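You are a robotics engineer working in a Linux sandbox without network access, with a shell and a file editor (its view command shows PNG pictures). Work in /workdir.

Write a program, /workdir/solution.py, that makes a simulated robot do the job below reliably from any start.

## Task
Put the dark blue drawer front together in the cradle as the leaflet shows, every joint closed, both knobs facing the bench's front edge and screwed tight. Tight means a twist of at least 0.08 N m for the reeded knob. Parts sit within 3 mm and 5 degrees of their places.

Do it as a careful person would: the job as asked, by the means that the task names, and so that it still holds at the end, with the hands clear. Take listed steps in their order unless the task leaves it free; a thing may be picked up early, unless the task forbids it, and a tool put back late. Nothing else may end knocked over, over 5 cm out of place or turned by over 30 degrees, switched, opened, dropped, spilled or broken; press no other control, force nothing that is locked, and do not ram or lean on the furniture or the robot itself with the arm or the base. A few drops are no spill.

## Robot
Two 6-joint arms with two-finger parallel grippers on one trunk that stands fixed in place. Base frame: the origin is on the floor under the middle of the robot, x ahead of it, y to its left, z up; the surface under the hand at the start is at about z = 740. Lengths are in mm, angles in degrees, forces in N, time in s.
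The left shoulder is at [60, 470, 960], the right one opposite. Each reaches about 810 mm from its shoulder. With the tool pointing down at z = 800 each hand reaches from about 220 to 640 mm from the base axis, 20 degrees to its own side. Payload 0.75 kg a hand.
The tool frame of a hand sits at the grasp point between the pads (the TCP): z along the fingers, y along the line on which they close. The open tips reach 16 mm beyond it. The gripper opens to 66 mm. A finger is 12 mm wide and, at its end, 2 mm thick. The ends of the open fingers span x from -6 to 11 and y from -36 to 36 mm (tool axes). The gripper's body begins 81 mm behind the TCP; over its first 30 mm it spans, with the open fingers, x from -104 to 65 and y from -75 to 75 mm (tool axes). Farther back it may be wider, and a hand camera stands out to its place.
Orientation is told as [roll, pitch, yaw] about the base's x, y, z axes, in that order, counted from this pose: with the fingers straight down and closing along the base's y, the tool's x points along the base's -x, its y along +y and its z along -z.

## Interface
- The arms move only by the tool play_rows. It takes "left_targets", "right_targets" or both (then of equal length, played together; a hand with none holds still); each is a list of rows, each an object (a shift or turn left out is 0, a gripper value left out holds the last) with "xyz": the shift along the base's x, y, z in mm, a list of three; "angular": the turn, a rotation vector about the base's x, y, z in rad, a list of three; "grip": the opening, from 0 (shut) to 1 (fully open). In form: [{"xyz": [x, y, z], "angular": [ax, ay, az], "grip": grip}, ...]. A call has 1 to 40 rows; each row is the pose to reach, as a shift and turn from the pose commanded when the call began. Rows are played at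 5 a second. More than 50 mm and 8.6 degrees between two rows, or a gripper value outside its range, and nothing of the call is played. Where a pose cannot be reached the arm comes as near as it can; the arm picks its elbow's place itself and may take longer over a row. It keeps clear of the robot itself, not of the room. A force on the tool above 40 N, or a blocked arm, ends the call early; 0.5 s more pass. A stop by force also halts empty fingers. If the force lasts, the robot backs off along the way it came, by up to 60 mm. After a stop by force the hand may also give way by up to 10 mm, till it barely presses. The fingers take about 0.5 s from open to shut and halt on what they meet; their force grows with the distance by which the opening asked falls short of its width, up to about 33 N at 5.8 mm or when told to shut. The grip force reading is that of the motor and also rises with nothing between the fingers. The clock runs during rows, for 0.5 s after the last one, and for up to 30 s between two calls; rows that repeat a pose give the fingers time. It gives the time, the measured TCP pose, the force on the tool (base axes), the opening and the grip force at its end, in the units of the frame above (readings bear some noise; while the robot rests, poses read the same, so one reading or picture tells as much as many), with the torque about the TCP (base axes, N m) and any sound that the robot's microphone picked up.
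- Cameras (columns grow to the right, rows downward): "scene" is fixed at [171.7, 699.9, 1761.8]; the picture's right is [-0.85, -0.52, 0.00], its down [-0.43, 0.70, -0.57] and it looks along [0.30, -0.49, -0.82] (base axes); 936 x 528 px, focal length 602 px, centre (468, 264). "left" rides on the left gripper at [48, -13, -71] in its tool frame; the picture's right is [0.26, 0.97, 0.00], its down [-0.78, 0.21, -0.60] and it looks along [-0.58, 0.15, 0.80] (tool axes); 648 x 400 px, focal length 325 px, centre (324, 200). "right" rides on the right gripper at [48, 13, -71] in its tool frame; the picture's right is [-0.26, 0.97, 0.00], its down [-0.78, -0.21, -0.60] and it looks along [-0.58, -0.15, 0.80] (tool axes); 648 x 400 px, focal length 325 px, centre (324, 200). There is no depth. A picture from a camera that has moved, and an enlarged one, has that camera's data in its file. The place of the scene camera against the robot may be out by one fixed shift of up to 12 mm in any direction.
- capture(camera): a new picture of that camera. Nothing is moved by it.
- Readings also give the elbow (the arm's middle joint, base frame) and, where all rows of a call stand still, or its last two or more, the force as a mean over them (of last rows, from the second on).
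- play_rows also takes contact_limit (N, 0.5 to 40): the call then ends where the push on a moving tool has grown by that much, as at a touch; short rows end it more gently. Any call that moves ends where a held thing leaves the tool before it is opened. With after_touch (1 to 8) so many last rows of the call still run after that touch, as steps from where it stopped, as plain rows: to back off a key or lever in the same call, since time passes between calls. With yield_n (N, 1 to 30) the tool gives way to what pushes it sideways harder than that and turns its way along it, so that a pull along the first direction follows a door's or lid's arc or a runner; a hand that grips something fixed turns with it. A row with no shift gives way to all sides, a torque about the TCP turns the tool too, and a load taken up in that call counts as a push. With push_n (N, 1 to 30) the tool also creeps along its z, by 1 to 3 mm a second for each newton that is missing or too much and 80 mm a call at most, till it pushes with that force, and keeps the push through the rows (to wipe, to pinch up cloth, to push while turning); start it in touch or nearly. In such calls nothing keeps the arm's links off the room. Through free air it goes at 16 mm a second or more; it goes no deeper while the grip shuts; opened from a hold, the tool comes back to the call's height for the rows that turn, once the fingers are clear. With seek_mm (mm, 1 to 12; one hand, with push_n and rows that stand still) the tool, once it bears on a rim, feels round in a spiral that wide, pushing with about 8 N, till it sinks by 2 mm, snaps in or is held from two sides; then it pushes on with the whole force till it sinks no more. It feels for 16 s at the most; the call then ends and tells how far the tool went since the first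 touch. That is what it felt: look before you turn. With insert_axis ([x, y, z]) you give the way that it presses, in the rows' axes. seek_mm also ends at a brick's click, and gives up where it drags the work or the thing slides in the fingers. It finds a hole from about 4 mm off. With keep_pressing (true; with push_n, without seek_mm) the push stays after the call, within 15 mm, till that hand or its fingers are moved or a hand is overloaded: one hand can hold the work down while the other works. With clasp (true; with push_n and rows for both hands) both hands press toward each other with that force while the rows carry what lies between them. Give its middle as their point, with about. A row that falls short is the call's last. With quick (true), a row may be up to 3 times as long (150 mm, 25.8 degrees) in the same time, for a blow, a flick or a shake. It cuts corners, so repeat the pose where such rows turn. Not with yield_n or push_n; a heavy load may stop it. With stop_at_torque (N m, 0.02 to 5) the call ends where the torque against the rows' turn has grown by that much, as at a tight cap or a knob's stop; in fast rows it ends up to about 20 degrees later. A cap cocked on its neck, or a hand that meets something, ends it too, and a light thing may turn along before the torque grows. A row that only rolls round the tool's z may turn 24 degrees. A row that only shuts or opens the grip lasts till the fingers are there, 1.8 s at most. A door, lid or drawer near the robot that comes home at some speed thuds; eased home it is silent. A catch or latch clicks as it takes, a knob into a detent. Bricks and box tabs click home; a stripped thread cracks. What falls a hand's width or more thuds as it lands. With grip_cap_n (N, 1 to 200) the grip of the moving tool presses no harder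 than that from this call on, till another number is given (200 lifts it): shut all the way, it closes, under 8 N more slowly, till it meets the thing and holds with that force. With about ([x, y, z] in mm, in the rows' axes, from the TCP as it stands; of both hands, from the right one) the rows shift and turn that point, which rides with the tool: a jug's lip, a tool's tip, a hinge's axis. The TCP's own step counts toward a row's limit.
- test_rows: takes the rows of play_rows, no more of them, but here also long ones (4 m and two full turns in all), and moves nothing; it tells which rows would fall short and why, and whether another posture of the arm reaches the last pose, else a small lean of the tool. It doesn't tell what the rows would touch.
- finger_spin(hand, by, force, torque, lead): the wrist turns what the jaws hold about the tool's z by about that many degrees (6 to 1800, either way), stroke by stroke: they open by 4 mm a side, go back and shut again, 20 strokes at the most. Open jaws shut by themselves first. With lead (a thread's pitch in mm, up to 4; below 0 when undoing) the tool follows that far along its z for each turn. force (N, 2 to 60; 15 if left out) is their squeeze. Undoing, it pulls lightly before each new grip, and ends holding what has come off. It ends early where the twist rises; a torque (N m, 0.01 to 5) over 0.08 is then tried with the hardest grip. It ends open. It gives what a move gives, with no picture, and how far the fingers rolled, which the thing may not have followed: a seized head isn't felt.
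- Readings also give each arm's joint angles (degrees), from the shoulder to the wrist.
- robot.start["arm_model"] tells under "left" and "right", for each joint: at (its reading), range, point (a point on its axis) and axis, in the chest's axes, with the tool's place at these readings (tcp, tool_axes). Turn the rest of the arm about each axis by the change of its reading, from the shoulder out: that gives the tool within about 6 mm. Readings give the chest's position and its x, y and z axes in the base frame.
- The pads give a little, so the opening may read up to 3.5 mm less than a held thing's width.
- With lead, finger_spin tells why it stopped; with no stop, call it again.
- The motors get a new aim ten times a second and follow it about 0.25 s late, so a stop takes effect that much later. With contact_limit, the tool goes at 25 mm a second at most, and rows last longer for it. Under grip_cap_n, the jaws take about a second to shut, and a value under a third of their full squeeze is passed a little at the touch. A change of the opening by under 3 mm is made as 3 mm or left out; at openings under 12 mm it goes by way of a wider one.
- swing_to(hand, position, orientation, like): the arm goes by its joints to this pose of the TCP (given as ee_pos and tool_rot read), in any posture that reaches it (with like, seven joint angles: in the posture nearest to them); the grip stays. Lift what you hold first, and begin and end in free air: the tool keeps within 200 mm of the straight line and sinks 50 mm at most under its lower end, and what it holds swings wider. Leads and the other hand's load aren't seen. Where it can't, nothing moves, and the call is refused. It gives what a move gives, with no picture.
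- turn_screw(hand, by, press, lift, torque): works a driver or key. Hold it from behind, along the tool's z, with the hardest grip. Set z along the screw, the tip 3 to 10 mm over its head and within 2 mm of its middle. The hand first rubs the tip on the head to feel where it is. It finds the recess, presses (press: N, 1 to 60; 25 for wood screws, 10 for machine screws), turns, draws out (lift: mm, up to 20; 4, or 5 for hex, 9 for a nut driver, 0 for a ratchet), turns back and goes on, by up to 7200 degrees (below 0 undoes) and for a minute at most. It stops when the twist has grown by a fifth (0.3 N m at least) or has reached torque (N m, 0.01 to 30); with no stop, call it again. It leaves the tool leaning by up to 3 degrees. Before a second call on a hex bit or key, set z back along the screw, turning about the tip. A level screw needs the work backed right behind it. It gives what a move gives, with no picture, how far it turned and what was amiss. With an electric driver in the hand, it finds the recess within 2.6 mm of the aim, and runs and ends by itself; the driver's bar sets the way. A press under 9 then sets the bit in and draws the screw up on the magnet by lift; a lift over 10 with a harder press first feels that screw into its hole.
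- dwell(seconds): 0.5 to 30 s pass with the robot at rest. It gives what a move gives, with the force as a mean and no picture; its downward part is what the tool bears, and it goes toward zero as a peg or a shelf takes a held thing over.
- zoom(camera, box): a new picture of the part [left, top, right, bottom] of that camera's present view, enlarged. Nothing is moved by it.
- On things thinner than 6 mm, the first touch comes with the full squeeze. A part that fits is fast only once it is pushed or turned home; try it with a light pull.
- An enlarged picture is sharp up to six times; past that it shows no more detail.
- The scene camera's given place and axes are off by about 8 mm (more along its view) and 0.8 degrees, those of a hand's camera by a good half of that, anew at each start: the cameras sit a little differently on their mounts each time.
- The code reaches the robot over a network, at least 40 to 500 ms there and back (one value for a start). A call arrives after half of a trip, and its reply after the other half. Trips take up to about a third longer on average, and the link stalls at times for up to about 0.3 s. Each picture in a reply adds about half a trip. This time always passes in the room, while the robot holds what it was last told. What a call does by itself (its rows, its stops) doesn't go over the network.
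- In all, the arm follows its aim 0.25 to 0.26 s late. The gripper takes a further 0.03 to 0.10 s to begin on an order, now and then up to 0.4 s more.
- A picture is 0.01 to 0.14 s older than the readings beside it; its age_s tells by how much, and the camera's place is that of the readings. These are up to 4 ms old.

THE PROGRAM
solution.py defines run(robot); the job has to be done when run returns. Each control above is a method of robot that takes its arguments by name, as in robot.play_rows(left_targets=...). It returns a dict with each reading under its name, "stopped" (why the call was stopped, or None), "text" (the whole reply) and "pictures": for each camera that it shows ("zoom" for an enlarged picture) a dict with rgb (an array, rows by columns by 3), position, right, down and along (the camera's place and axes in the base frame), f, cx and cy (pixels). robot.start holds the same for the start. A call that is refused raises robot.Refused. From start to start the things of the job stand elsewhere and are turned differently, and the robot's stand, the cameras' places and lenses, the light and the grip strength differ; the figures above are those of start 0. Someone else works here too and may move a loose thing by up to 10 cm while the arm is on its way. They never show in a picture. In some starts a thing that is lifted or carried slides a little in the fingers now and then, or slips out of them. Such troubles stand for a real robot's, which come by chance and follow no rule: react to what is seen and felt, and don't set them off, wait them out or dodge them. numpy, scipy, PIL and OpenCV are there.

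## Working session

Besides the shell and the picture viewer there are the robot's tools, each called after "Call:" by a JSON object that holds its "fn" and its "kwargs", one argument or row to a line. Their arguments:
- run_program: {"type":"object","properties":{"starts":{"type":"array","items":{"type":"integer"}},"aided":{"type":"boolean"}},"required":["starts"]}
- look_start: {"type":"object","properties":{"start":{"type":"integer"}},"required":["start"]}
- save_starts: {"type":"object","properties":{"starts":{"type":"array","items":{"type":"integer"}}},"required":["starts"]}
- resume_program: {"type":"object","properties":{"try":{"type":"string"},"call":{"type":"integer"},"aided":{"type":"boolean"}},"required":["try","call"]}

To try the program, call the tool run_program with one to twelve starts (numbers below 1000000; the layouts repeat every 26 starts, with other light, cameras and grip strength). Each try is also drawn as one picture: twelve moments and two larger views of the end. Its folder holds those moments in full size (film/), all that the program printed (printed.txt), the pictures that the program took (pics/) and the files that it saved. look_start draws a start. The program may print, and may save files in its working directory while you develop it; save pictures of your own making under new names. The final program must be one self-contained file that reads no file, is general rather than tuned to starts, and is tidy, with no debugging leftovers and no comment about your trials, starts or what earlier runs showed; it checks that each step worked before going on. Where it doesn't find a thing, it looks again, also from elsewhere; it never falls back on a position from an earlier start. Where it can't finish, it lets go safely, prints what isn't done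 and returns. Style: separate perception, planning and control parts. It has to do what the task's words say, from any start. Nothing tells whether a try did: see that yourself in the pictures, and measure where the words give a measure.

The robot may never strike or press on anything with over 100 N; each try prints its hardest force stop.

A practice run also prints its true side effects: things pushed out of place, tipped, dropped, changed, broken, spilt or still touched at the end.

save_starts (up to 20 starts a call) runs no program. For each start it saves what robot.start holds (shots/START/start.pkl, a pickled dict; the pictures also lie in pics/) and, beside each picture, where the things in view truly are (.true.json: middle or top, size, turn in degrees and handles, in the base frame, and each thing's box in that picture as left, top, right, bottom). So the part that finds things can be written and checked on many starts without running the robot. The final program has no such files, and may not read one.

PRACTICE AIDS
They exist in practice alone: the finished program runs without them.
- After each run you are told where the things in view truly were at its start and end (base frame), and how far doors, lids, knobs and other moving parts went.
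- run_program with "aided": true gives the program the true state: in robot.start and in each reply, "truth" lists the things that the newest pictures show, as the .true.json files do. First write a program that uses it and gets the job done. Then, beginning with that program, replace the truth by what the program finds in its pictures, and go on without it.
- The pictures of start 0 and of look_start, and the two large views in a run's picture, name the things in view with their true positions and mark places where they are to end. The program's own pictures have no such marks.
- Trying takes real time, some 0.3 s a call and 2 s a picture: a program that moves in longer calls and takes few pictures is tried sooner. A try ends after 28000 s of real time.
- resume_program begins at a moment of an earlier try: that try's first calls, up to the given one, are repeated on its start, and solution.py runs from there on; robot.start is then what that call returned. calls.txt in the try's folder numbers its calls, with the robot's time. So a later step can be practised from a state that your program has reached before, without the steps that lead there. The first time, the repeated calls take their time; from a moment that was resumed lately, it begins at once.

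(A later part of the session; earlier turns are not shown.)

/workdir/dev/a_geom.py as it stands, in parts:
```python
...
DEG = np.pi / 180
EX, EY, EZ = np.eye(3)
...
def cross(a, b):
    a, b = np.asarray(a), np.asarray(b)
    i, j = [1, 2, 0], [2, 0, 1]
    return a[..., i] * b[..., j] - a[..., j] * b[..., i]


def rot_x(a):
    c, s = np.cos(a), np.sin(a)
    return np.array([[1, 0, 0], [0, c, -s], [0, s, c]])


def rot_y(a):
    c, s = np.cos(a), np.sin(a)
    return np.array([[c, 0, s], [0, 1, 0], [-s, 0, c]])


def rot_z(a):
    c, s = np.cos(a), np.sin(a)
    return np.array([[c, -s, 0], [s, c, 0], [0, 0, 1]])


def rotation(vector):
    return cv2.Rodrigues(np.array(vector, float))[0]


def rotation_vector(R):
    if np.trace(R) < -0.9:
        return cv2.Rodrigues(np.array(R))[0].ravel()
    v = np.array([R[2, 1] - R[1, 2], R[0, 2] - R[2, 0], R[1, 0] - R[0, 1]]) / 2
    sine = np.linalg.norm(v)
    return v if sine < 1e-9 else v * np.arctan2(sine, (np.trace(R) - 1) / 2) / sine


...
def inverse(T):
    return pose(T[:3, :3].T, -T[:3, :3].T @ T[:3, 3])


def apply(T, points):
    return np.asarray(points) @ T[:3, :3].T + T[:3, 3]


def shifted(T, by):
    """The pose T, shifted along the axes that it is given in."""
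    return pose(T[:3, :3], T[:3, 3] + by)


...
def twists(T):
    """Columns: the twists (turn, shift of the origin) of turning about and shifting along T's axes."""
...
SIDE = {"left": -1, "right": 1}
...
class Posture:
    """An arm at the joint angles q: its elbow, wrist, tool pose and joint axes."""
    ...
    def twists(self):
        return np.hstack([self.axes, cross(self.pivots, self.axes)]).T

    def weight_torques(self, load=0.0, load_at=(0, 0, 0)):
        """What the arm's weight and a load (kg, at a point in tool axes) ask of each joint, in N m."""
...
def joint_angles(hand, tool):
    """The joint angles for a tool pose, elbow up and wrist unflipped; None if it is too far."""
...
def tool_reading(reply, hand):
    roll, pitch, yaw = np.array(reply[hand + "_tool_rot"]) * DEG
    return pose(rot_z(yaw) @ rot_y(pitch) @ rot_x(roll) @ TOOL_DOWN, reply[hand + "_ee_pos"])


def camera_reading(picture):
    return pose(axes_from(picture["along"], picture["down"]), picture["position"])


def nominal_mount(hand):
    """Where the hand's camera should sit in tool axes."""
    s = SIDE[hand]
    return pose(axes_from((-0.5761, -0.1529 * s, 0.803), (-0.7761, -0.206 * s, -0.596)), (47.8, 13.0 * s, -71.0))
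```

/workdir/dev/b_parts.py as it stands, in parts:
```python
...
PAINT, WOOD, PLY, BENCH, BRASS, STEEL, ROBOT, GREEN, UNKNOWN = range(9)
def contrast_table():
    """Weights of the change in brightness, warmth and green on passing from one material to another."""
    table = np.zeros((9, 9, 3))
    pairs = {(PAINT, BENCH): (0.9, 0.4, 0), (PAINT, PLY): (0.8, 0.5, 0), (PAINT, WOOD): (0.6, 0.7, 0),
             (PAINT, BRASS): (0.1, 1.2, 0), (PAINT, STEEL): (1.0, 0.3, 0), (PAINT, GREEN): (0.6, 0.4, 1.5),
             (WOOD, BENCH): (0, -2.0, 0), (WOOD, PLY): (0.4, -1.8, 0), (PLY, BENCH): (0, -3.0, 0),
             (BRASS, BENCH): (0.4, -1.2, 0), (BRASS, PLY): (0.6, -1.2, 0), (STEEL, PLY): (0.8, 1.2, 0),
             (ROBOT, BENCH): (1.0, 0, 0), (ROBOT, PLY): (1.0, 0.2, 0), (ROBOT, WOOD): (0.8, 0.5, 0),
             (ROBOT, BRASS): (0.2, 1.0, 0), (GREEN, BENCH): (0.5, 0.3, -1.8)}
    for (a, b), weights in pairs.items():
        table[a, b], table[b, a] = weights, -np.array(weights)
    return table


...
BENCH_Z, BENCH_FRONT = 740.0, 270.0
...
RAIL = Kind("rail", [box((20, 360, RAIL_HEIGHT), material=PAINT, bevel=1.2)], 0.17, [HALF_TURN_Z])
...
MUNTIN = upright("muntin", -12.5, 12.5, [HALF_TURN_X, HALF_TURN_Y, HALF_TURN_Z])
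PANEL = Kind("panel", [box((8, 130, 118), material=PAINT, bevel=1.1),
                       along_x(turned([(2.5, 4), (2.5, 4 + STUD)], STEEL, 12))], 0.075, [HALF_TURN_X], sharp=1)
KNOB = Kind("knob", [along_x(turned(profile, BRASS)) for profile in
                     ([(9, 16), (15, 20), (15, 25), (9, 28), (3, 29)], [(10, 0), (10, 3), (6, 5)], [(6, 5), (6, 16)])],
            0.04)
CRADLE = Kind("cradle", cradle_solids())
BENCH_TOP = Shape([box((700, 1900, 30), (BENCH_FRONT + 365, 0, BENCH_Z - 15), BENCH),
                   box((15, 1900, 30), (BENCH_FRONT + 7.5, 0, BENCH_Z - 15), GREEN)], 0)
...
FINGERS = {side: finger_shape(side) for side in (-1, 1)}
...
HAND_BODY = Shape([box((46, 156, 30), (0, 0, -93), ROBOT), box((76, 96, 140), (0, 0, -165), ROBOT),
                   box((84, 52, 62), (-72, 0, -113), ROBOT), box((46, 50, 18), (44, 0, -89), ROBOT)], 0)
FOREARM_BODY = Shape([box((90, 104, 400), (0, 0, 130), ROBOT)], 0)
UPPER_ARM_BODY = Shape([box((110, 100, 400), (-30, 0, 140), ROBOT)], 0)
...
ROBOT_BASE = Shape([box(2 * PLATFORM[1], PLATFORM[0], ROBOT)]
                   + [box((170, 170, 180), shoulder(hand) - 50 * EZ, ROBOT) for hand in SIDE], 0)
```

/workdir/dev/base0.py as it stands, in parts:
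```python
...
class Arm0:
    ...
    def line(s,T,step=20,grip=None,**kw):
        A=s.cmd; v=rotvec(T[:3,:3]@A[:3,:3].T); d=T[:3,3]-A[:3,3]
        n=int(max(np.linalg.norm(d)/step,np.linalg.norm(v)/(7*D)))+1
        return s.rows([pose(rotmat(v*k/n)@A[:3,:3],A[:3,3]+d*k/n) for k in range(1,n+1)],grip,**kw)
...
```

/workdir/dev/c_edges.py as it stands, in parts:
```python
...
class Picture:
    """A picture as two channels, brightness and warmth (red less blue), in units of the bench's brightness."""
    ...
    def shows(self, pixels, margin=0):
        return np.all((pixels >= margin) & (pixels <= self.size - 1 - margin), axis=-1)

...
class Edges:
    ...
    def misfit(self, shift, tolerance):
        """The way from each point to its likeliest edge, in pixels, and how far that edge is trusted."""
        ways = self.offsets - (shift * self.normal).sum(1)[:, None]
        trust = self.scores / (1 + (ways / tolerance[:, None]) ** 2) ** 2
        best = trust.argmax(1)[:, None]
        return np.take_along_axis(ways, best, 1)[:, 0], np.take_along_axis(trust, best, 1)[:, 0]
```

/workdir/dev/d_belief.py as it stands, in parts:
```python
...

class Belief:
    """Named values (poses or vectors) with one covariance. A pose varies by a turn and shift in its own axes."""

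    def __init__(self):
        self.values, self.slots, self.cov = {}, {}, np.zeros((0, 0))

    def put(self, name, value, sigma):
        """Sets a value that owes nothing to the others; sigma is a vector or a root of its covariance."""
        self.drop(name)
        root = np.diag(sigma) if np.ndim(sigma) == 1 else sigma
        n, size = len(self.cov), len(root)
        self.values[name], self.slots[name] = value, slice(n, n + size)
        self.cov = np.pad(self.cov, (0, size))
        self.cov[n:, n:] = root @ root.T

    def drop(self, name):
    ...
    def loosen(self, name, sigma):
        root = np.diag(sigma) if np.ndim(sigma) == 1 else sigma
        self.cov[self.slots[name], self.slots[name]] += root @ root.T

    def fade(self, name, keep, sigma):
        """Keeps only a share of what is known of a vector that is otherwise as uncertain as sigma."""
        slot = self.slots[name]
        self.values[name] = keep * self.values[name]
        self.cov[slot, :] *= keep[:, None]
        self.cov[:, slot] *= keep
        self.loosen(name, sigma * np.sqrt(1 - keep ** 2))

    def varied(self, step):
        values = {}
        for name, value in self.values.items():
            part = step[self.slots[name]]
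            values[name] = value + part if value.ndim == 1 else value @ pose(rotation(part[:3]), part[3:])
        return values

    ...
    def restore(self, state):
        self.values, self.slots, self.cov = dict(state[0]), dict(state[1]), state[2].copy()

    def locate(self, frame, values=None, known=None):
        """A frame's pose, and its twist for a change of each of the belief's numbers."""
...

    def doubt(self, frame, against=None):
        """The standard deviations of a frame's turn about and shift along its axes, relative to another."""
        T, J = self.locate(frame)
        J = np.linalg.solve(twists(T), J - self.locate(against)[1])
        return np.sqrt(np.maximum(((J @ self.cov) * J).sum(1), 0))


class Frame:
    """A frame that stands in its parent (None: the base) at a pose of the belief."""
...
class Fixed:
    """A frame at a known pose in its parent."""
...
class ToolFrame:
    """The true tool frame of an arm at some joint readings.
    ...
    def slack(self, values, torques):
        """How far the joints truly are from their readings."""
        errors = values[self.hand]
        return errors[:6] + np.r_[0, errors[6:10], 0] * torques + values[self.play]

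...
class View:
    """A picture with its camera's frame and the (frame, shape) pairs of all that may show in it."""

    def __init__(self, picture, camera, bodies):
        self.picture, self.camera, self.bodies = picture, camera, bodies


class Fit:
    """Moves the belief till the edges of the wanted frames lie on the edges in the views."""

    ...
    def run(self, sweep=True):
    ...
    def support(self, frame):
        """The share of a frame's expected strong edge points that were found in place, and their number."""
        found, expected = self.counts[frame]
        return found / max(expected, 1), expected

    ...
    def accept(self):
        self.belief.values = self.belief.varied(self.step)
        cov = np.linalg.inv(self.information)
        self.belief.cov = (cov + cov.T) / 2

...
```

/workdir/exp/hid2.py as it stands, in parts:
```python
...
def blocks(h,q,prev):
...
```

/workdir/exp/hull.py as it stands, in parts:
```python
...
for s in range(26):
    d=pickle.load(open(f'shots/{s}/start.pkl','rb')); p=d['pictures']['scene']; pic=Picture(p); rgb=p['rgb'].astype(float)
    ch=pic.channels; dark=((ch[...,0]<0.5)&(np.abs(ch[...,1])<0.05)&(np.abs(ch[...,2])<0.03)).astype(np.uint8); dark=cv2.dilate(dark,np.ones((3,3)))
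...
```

```bash
cd /workdir; grep -m3 'joints allow' runs/008_start0/printed.txt; python - <<'E'
s=open('dev/d_belief.py').read()
s=s.replace('''    def doubt(self, frame, against=None):
        """The standard deviations of a frame's turn about and shift along its axes, relative to another."""
        T, J = self.locate(frame)
        J = np.linalg.solve(twists(T), J - self.locate(against)[1])
        return np.sqrt(np.maximum(((J @ self.cov) * J).sum(1), 0))
''','''    def relative(self, frame, against):
        """A frame's pose in another, and the rates of its turn about and shift along its own axes."""
        (T, J), (base, base_rates) = self.locate(frame), self.locate(against)
        return inverse(base) @ T, np.linalg.solve(twists(T), J - base_rates)

    def doubt(self, frame, against=None):
        """The covariance of a frame's pose in another."""
        rates = self.relative(frame, against)[1]
        return rates @ self.cov @ rates.T

    def observe(self, frame, against, measured, sigma):
        """Takes in a measurement of a frame's pose in another."""
        T, rates = self.relative(frame, against)
        error = inverse(T) @ measured
        gain = self.cov @ rates.T @ np.linalg.inv(rates @ self.cov @ rates.T + as_root(sigma) @ as_root(sigma).T)
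        self.values = self.varied(gain @ np.r_[rotation_vector(error[:3, :3]), error[:3, 3]])
        self.cov = self.cov - gain @ rates @ self.cov
        self.cov = (self.cov + self.cov.T) / 2
''')
s=s.replace('''class Belief:''','''def as_root(sigma):
    """A root of a covariance, from standard deviations or as it is given."""
    return np.diag(sigma) if np.ndim(sigma) == 1 else sigma


def spread(turn, shift, axes=np.eye(3)):
    """A root of a pose's covariance, from its deviations (degrees and mm) about and along some axes."""
    root = np.zeros((6, 6))
    root[:3, :3], root[3:, 3:] = axes * np.multiply(turn, DEG), axes * shift
    return root


class Belief:''')
s=s.replace("root = np.diag(sigma) if np.ndim(sigma) == 1 else sigma\n","root = as_root(sigma)\n")
s=s.replace('''"""Sets a value that owes nothing to the others; sigma is a vector or a root of its covariance."""''','''"""Sets a value that owes nothing to the others."""''')
s=s.replace('''    """A picture with its camera's frame and the (frame, shape) pairs of all that may show in it."""

    def __init__(self, picture, camera, bodies):
        self.picture, self.camera, self.bodies = picture, camera, bodies
''','''    """A picture with its camera's frame and the (frame, shape) pairs of all that may show in it."""

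    def __init__(self, picture, camera, bodies):
        self.picture, self.camera, self.bodies = picture, camera, bodies

    def with_bodies(self, bodies):
        return View(self.picture, self.camera, self.bodies + bodies)
''')
open('dev/d_belief.py','w').write(s)
s=open('dev/b_parts.py').read()
s=s.replace("(ROBOT, BRASS): (0.2, 1.0, 0), (GREEN","(ROBOT, BRASS): (0.2, 1.0, 0), (ROBOT, UNKNOWN): (1.0, 0, 0),\n             (GREEN")
open('dev/b_parts.py','w').write(s)
E
cat > dev/e_search.py <<'E'


# ======================================================================================
# Perception: finding things anywhere on the bench
# ======================================================================================


def silhouette(picture, camera, placed):
    """A mask of the pixels that some (pose, shape) pairs cover."""
    mask = np.zeros(picture.size[::-1], np.uint8)
    for T, shape in placed:
        for solid in shape.solids:
            points = apply(inverse(camera) @ T, solid.points)
            a, b = points[solid.edges[:, 0]], points[solid.edges[:, 1]]
            cut = (a[:, 2] < 20) != (b[:, 2] < 20)
            share = (20 - a[cut, 2:]) / (b[cut, 2:] - a[cut, 2:])
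            points = np.vstack([points[points[:, 2] >= 20], a[cut] + share * (b[cut] - a[cut])])
            if len(points) > 2:
                pixels = np.clip(picture.pixels(np.eye(4), points)[0], -30000, 30000).astype(np.int32)
                cv2.fillConvexPoly(mask, cv2.convexHull(pixels), 1)
    return mask


class BenchMap:
    """Some pictures laid over the bench: at a chosen height, where it is painted, wooden or of brass."""

    CELL = 3.0
    XS, YS = np.arange(BENCH_FRONT - 30, 830, CELL), np.arange(-780, 820, CELL)

    def __init__(self, sights):
        """Each sight is a picture, its camera's pose and the mask of what hides the bench in it."""
        self.layers, self.maps = [], {}
        grid = self._grid(BENCH_Z)[15::6, ::6]
        for picture, camera, hidden in sights:
            free = 1 - cv2.dilate(hidden, np.ones((7, 7), np.uint8))
            pixels, depth = picture.pixels(camera, grid)
            pixels = pixels[picture.shows(pixels) & (depth > 0)].astype(int)
            pixels = pixels[free[pixels[:, 1], pixels[:, 0]] > 0]
            if len(pixels) > 5:
                colours = self._colours(picture.channels, picture.channels[pixels[:, 1], pixels[:, 0]])
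                self.layers.append((picture, camera, colours * free[..., None]))

    @staticmethod
    def _colours(channels, samples):
        bench = np.median(samples[samples[:, 0] >= np.median(samples[:, 0])], axis=0)
        light = channels[..., 0] / bench[0]
        warmth = channels[..., 1] / (channels[..., 0] + 0.02) - bench[1] / bench[0]
        green = channels[..., 2] / (channels[..., 0] + 0.02) - bench[2] / bench[0]
        paint = np.clip((-warmth - 0.1) / 0.1, 0, 1) * (light < 0.8) * (green < 0.15)
        wood = np.clip((warmth - 0.12) / 0.1, 0, 1) * (light > 0.35)
        brass = np.clip((warmth - 0.55) / 0.2, 0, 1) * (light > 0.1)
        return np.dstack([paint, wood * (1 - brass), brass, np.ones_like(light)]).astype(np.float32)

    def _grid(self, height):
        return np.stack([*np.meshgrid(self.XS, self.YS, indexing="ij"), np.full((len(self.XS), len(self.YS)), height)], -1)

    def at(self, height):
        """Maps of paint, wood and brass from -1 (not there) through 0 (unseen) to 1."""
        if height not in self.maps:
            grid, total = self._grid(height), 0
            for picture, camera, colours in self.layers:
                pixels, depth = picture.pixels(camera, grid)
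                steepness = (camera[2, 3] - height) / np.linalg.norm(grid - camera[:3, 3], axis=-1)
                weight = (depth > 0) * np.maximum(steepness, 0) ** 4 * np.minimum(picture.f / np.abs(depth), 1)
                total = total + weight[..., None] * cv2.remap(colours, pixels.astype(np.float32), None, cv2.INTER_LINEAR)
            total = total + np.zeros((*grid.shape[:2], 4))
            self.maps[height] = ((2 * total[..., :3] - total[..., 3:]) / (total[..., 3:] + 0.003)).astype(np.float32)
        return self.maps[height]

    def match(self, pattern, count):
        """The best few (score, pose) pairs of a pattern."""
        values = self.at(pattern.height)[..., pattern.colour]
        rows, columns = np.nonzero(cv2.erode(values, np.ones((3, 3))) > 0.3)
        if not len(rows):
            return []
        border = pattern.reach // 2
        top, left = max(rows.min() - border, 0), max(columns.min() - border, 0)
        values = values[top:rows.max() + border + 1, left:columns.max() + border + 1]
        scores = np.array([cv2.filter2D(values, -1, kernel, borderType=cv2.BORDER_CONSTANT)
                           for kernel in pattern.kernels])
        best, turn, found = scores.max(0), scores.argmax(0), []
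        for _ in range(count):
            i, j = np.unravel_index(best.argmax(), best.shape)
            place = pose(rot_z(pattern.turns[turn[i, j]]), (self.XS[top + i], self.YS[left + j], BENCH_Z))
            found.append((best[i, j], place @ pattern.rest))
            cv2.circle(best, (int(j), int(i)), int(pattern.apart / self.CELL), -1.0, -1)
        return found


class Pattern:
    """What a thing shows from above when it rests in some way: patches of its colour, and a rim without."""

    def __init__(self, kind, attitude, lift, height, colour, patches, turns, apart):
        self.kind, self.colour, self.apart = kind, colour, apart
        self.rest, self.height, self.turns = pose(attitude, lift * EZ), BENCH_Z + height, np.array(turns) * DEG
        self.reach = int(max(np.hypot(abs(x) + a / 2 + 12, abs(y) + b / 2 + 12) for x, y, a, b in patches) / BenchMap.CELL)
        ticks = np.arange(-self.reach, self.reach + 1) * BenchMap.CELL
        xs, ys = np.meshgrid(ticks, ticks, indexing="ij")
        self.kernels = [self._kernel(xs * np.cos(t) + ys * np.sin(t), ys * np.cos(t) - xs * np.sin(t), patches)
                        for t in self.turns]

    @staticmethod
    def _kernel(xs, ys, patches):
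        def area(x, y, a, b):
            cover = (np.clip((a / 2 - np.abs(xs - x)) / BenchMap.CELL + 0.5, 0, 1)
                     * np.clip((b / 2 - np.abs(ys - y)) / BenchMap.CELL + 0.5, 0, 1))
            return cover / cover.sum()

        kernel = 0
        for x, y, a, b in patches:
            rim = sum(area(x + s * (a / 2 + 6), y, 8, b) + area(x, y + s * (b / 2 + 6), a, 8) for s in (-1, 1))
            kernel = kernel + (area(x, y, a - 2, b - 2) / 2 - rim / 8) / len(patches)
        return kernel.astype(np.float32)


FACE_UP = rot_y(np.pi / 2)
PATTERNS = {
    "cradle": [Pattern(CRADLE, np.eye(3), 0, 34, 1,
                       [(0, s * 190, 60, 20) for s in (-1, 1)]
                       + [(t * 20.5, s * 125, 20, 70) for s in (-1, 1) for t in (-1, 1)], range(-40, 41, 2), 100)],
    "rail": [Pattern(RAIL, np.eye(3), 22.5, 45, 0, [(0, 0, 20, 360)], range(-90, 90, 2), 25),
             Pattern(RAIL, FACE_UP, 10, 20, 0, [(0, 0, 45, 360)], range(-90, 90, 2), 40)],
    "panel": [Pattern(PANEL, FACE_UP, 10, 14, 0, [(0, 0, 118, 130)], range(-90, 90, 4), 80)],
    "upright": [Pattern(MUNTIN, FACE_UP, 10, 20, 0, [(0, 0, 100, 45)], range(-90, 90, 5), 40),
                Pattern(MUNTIN, rot_x(np.pi / 2), 22.5, 45, 0, [(0, 0, 20, 100)], range(-90, 90, 5), 25)],
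    "knob": [Pattern(KNOB, FACE_UP, 0, 20, 2, [(0, 0, 26, 26)], (0, 45), 25)],
}
E
cat > dev/f_scene.py <<'E'


# ======================================================================================
# Perception: the scene as it is known
# ======================================================================================


class Thing:
    """A thing of the job. It lies loose, is held by a hand, or is placed in the cradle."""

    def __init__(self, name, family, kind):
        self.name, self.family, self.kind, self.frame = name, family, kind, Frame(name)
        self.holder, self.placed, self.identified = None, False, False


class Scene:
    """The things, the arms' true postures and the cameras' true places."""

    NUMBERS = {"rail": 2, "panel": 2, "upright": 3, "knob": 2}

    def __init__(self, start):
        self.belief, self.things, self.cradle = Belief(), [], None
        self.names, self.balances = itertools.count(), {}
        self.tools, self.opening, self.q = {}, {}, {}
        for hand in SIDE:
            self.belief.put(hand, np.zeros(13), ToolFrame.ERRORS)
            self.belief.put(hand + " play", np.zeros(6), ToolFrame.PLAY)
            self.belief.put(hand + " camera", nominal_mount(hand), spread(0.4, (2.8, 2.8, 4.5)))
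            self.tools[hand] = ToolFrame(hand, hand + " play", joint_angles(hand, tool_reading(start, hand)), 0)
        self.belief.put("scene camera", camera_reading(start["pictures"]["scene"]), spread(0.8, (10, 10, 16)))

    def read(self, q, opening):
        """Takes in the arms' readings."""
        self.opening = dict(opening)
        for hand, tool in self.tools.items():
            travel = np.abs(q[hand] - tool.q)
            if travel.max() > 0.2 * DEG:
                self.belief.fade(tool.play, np.exp(-travel / (8 * DEG) - travel.max()), ToolFrame.PLAY)
                self.belief.loosen(hand, 0.02 * np.sqrt(min(travel.max(), 1)) * ToolFrame.ERRORS)
            tool.q, tool.torques = q[hand], Posture(hand, q[hand]).weight_torques(*self.load(hand))

    def held(self, hand):
        return next((thing for thing in self.things if thing.holder == hand), None)

    def load(self, hand):
        thing = self.held(hand)
        return (thing.kind.mass, self.belief.values[thing.name][:3, 3]) if thing else (0.0, np.zeros(3))

    def pose(self, thing):
        return self.belief.pose(thing.frame)

    def tool(self, hand):
        return self.belief.pose(self.tools[hand])

    def camera(self, name):
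        return Frame(name + " camera", self.tools.get(name))

    def readings_for(self, hand, tool):
        """The joint readings at which the tool truly has this pose; None if it is out of reach."""
        q = joint_angles(hand, shifted(tool, -self.belief.values[hand][10:]))
        if q is None:
            return None
        return q - self.tools[hand].slack(self.belief.values, Posture(hand, q).weight_torques(*self.load(hand)))

    def loose(self, family=None):
        return [t for t in self.things if not (t.placed or t.holder) and family in (None, t.family)]

    def missing(self):
        return [family for family, number in self.NUMBERS.items()
                if sum(thing.family == family for thing in self.things) < number]

    def add(self, family, kind, T, sigma):
        thing = Thing(f"{family} {next(self.names)}", family, kind)
        self.belief.put(thing.name, T, sigma)
        self.things.append(thing)
        return thing

    def remove(self, thing):
        self.things.remove(thing)
        self.belief.drop(thing.name)

    def attach(self, thing, parent, T, sigma):
        thing.frame.parent = parent
        self.belief.put(thing.name, T, sigma)

    # Views

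    def robot_bodies(self, tools):
        bodies = []
        for hand, tool in tools.items():
            posture = Posture(hand, tool.q)
            bodies += [(Fixed(pose(None, side * self.opening[hand] / 2 * EY), tool), shape)
                       for side, shape in FINGERS.items()]
            bodies += [(tool, HAND_BODY), (Fixed(posture.fore_frame), FOREARM_BODY),
                       (Fixed(posture.upper_frame), UPPER_ARM_BODY)]
        return bodies + [(None, ROBOT_BASE), (None, BENCH_TOP)]

    def view(self, camera, raw, zoomed=False, lasting=False):
        """A view of a new picture. A lasting one stays valid when the arms have moved on."""
        picture = Picture(raw, self.balances.get(camera) if zoomed else None)
        self.balances[camera] = picture.balance
        tools = self.tools
        if lasting:
            tools = {hand: ToolFrame(hand, tool.play, tool.q, tool.torques) for hand, tool in tools.items()}
            if camera in tools:
                tools[camera].play = f"past play {next(self.names)}"
                self.belief.put(tools[camera].play, np.zeros(6), ToolFrame.PLAY)
        return View(picture, Frame(camera + " camera", tools.get(camera)), self.robot_bodies(tools))

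    def forget_views(self):
        for name in [name for name in self.belief.values if name.startswith("past play")]:
            self.belief.drop(name)

    def bodies(self):
        return [(thing.frame, thing.kind.shape) for thing in self.things]

    def fit(self, views, things, sweep=True):
        bodies = self.bodies()
        return Fit(self.belief, [view.with_bodies(bodies) for view in views], [t.frame for t in things]).run(sweep)

    def place_camera(self, hand, view):
        """Finds where a hand's camera truly sits, from the fingers that it sees."""
        fingers = [frame for frame, shape in view.bodies
                   if shape in FINGERS.values() and frame.parent is view.camera.parent]
        name = hand + " camera"
        for scale in (1.0, 0.3):
            self.belief.put(name, self.belief.values[name], scale * spread(0.4, (2.8, 2.8, 4.5)))
            fit = Fit(self.belief, [view], fingers, 12).run()
            fit.accept()
        self.belief.loosen(name, spread(0.1, 0.3))
        return min(fit.support(finger)[0] for finger in fingers) > 0.5

    # Finding things

    def bench_map(self, views):
        sights, known = [], [body for body, thing in zip(self.bodies(), self.things) if thing.holder is None]
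        for view in views:
            camera = self.belief.pose(view.camera)
            placed = [(self.belief.pose(frame), shape) for frame, shape in view.bodies[:-1] + known
                      if shape is not CRADLE.shape]
            sights.append((view.picture, camera, silhouette(view.picture, camera, placed)))
        return BenchMap(sights)

    def sight_cradle(self, view):
        """Looks for the cradle all over one picture, and corrects that camera by it."""
        for score, T in self.bench_map([view]).match(PATTERNS["cradle"][0], 1):
            if score < 0.4:
                break
            state, new = self.belief.state(), self.cradle is None
            if new:
                self.cradle = self.add("cradle", CRADLE, T, spread((0.01, 0.01, 10), (60, 60, 0.05)))
                self.cradle.placed = True
            self.belief.observe(self.cradle.frame, view.camera, inverse(self.belief.pose(view.camera)) @ T,
                                spread((4, 4, 1.2), (4, 5, 30)))
            fit = self.fit([view], [self.cradle])
            share, count = fit.support(self.cradle.frame)
            if share > 0.55 and count > 25:
                fit.accept()
                return True
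            if new:
                self.things.remove(self.cradle)
                self.cradle = None
            self.belief.restore(state)
        return False

    def discover(self, views):
        """Looks for all missing parts in some views, the large ones first."""
        for family in self.missing():
            bench = self.bench_map(views)
            matches = [(score, T, pattern) for pattern in PATTERNS[family] for score, T in bench.match(pattern, 4)]
            trials = [self._try(views, family, T, pattern) for score, T, pattern in matches if score > 0.45]
            for share, T, kind in sorted(trials, key=lambda trial: -trial[0]):
                if share > 0.6 and family in self.missing() and not self._occupied(kind, T):
                    self._settle(views, self.add(family, kind, T, self._rest_doubt(T, 1.5, 1, 1)))

    @staticmethod
    def _rest_doubt(T, across, tilt, up):
        return spread((tilt, tilt, across * 0.8), (across, across, up), T[:3, :3].T)

    def _try(self, views, family, T, pattern):
        """How well a part fits the views when it lies about like this, and its best pose."""
        best = (0, T, pattern.kind)
        for turn in (0, np.pi / 2) if family == "panel" else (0,):
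            state, start = self.belief.state(), pose(rot_z(turn) @ T[:3, :3], T[:3, 3])
            thing = self.add(family, pattern.kind, start,
                             self._rest_doubt(start, 3, *((5, 6) if family == "panel" else (1, 1))))
            for sweep in (True, False):
                fit = self.fit(views, [thing], sweep)
                self.belief.values = self.belief.varied(fit.step)
            share, count = fit.support(thing.frame)
            best = max(best, (share * count / (count + 2), self.pose(thing), pattern.kind), key=lambda b: b[0])
            self.things.remove(thing)
            self.belief.restore(state)
        return best

    def _occupied(self, kind, T):
        points = apply(T, kind.blocks[0][0] + 0.5 * (kind.probes - kind.blocks[0][0]))
        return any(np.any(np.all(np.abs(apply(inverse(self.pose(thing)), points) - centre) < half, axis=1))
                   for thing in self.things for centre, half in thing.kind.blocks[:1])

    def _settle(self, views, thing):
        """Refines a loose part; one that lies flat on the bench is laid exactly so."""
        self.fit(views, [thing], False).accept()
        T = self.pose(thing)
        up = np.round(T[2, :3])
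        if T[2, :3] @ up > np.cos(1.5 * DEG) and np.abs(up).sum() == 1:
            flat = pose(rotation(cross(T[:3, :3] @ up, EZ)) @ T[:3, :3], T[:3, 3])
            height = apply(flat, thing.kind.probes)[:, 2].min() - BENCH_Z
            if abs(height) < 2.5:
                self.belief.observe(thing.frame, None, shifted(flat, -height * EZ),
                                    self._rest_doubt(T, 50, 0.05, 0.1))
E
cat > exp/off.py <<'E'
import sys,pickle,json,time,glob
for f in sorted(glob.glob('/workdir/dev/[a-z]_*.py')): exec(compile(open(f).read(),f,'exec'))
np.set_printoptions(precision=2,suppress=True,linewidth=190)
def overlay(rgb,E,shift=None,k=1,gam=0.7):
    im=cv2.resize((255*(rgb/255.)**gam).astype(np.uint8),None,fx=k,fy=k,interpolation=cv2.INTER_CUBIC)
    for e in E:
        sh=np.zeros_like(e.pixels) if shift is None else shift
        if hasattr(e,'offsets'): w,t=e.misfit(sh,np.full(len(sh),1.5))
        else: t=np.ones(len(sh))
        for u,n,tt,f in zip(e.pixels+sh,e.normal,t,e.firm):
            c=((0,255,0) if f else (0,220,255)) if tt>0.2 else (255,0,0)
            a=((u+0.5)*k-0.5); tn=np.array([n[1],-n[0]])*2*k
            cv2.line(im,tuple((16*(a-tn)).astype(int).tolist()),tuple((16*(a+tn)).astype(int).tolist()),c,1,cv2.LINE_AA,4)
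    return im
def sheet(ims,cols,path='/tmp/a.png'):
    h=max(i.shape[0] for i in ims); w=max(i.shape[1] for i in ims)
    W=np.zeros((h*((len(ims)+cols-1)//cols),w*cols,3),np.uint8)
    for k,i in enumerate(ims): W[k//cols*h:k//cols*h+i.shape[0],k%cols*w:k%cols*w+i.shape[1]]=i
    cv2.imwrite(path,W[...,::-1])
def truth(s):
    th={}
    for f in glob.glob(f'/workdir/shots/{s%26}/pics/*.true.json'):
        for t in json.load(open(f))['things']: th[(t['name'],tuple(t['centre']))]=t
    return [t for t in th.values() if t['name']!='leaflet']
def compare(S,s):
    tr=truth(s); o=[]
    for t in S.things:
        T=S.pose(t); c=apply(T,(t.kind.probes.min(0)+t.kind.probes.max(0))/2)
        if t.family=='cradle': o.append('cradle %s %.1f'%(T[:2,3].round(1),np.degrees(np.arctan2(T[1,0],T[0,0])))); continue
        m=min(tr,key=lambda x:np.linalg.norm(x['centre']-c)); o.append('%s/%s%s'%(t.family[:2],m['name'].split()[-1][:2],(c-m['centre']).round(0).astype(int)))
    return ' '.join(o)
def readq(r): return {h:joint_angles(h,tool_reading(r,h)) for h in SIDE},{h:r[h+'_grip_width'] for h in SIDE}
E
cat > exp/t1.py <<'E'
exec(open('/workdir/exp/off.py').read())
ims=[]
for s in (3,7,18,22):
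    D=pickle.load(open(f'runs/006_start{s}/log.pkl','rb')); L=D['log']; st=D['start']; t0=time.time()
    S=Scene(st); S.read(*readq(st)); V=[]
    for h in SIDE: print(S.place_camera(h,S.view(h,st['pictures'][h])),end=' ')
    V.append(S.view('scene',st['pictures']['scene'],lasting=True))
    for e in L[:4]:
        S.read(*readq(e['r']))
        for h in SIDE: V.append(S.view(h,e['pics'][h],lasting=True))
    print([S.sight_cradle(v) for v in V],time.time()-t0)
    M=S.bench_map(V); ims.append(((M.at(760.)+1)*127).astype(np.uint8)[...,[2,1,0]])
    S.discover(V); print(compare(S,s),S.missing(),time.time()-t0)
    S.fit(V,S.things,False).accept(); print(compare(S,s))
sheet([cv2.resize(i,None,fx=1.7,fy=1.7) for i in ims],2)
E
python exp/t1.py
```

```text
right joints allow a tu
True True [False, False, False, True, False, True, False, False, True] 1.8002095222473145
cradle [471.   86.6] -0.2 ra/ra[-2 -3  0] ra/ra[-2 -3  0] pa/pa[-2 -4 -1] pa/pa[-3 -3  0] up/mu[ 0 -2  0] up/st[ 0 -3  0] up/st[ 0 -2  0] kn/kn[-4 -2  3] kn/kn[ 0 -2  0] [] 6.989455223083496
cradle [471.   86.6] -0.3 ra/ra[-2 -3  0] ra/ra[-2 -3  0] pa/pa[-2 -4 -1] pa/pa[-3 -3  0] up/mu[ 0 -2  0] up/st[ 0 -3  0] up/st[ 0 -2  0] kn/kn[-5 -2  3] kn/kn[ 0 -2  0]
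True True [False, False, False, False, False, False, False, False, False] 1.4499058723449707
ra/ra[-4  2  1] ra/ra[-2 -7  1] pa/pa[-4  1  1] up/st[-3 -9 -3] kn/kn[ -5 -13  -5] kn/kn[-6  3  2] ['panel', 'upright'] 6.367802858352661
ra/ra[-4  1  1] ra/ra[-2 -8  0] pa/pa[-3  0  1] up/st[-4 -8 -2] kn/kn[ -6 -12  -5] kn/kn[-6  3  2]
True True [False, False, False, False, False, False, False, False, True] 1.2770187854766846
cradle [474.4  94.8] -0.6 ra/ra[ 2 13  1] ra/ra[3 0 3] pa/pa[-3 -1 14] pa/pa[3 6 3] up/mu[ 4 -2  4] up/st[ 5 -2  5] kn/kn[5 2 0] ['upright', 'knob'] 6.148883104324341
cradle [475.3  94.5] -0.5 ra/ra[ 3 13  1] ra/ra[ 3 -1  3] pa/pa[-3 -1 14] pa/pa[4 6 3] up/mu[ 3 -2  4] up/st[ 4 -2  4] kn/kn[5 2 1]
True True [False, False, False, False, False, False, True, False, False] 1.3579225540161133
cradle [464.4  93.5] -0.1 ra/ra[-7 46 -1] ra/ra[-6  5 -2] pa/pa[-8  4 -2] pa/pa[-8  2  0] up/mu[-7 -2  0] up/st[-8 29  1] kn/kn[-9  5  0] ['upright', 'knob'] 6.502123117446899
cradle [465.   92.8] -0.1 ra/ra[-7 45  0] ra/ra[-7  4 -1] pa/pa[-7  3 -1] pa/pa[-7  3  0] up/mu[-7  2  0] up/st[-9 29  0] kn/kn[-8  3  1]
```

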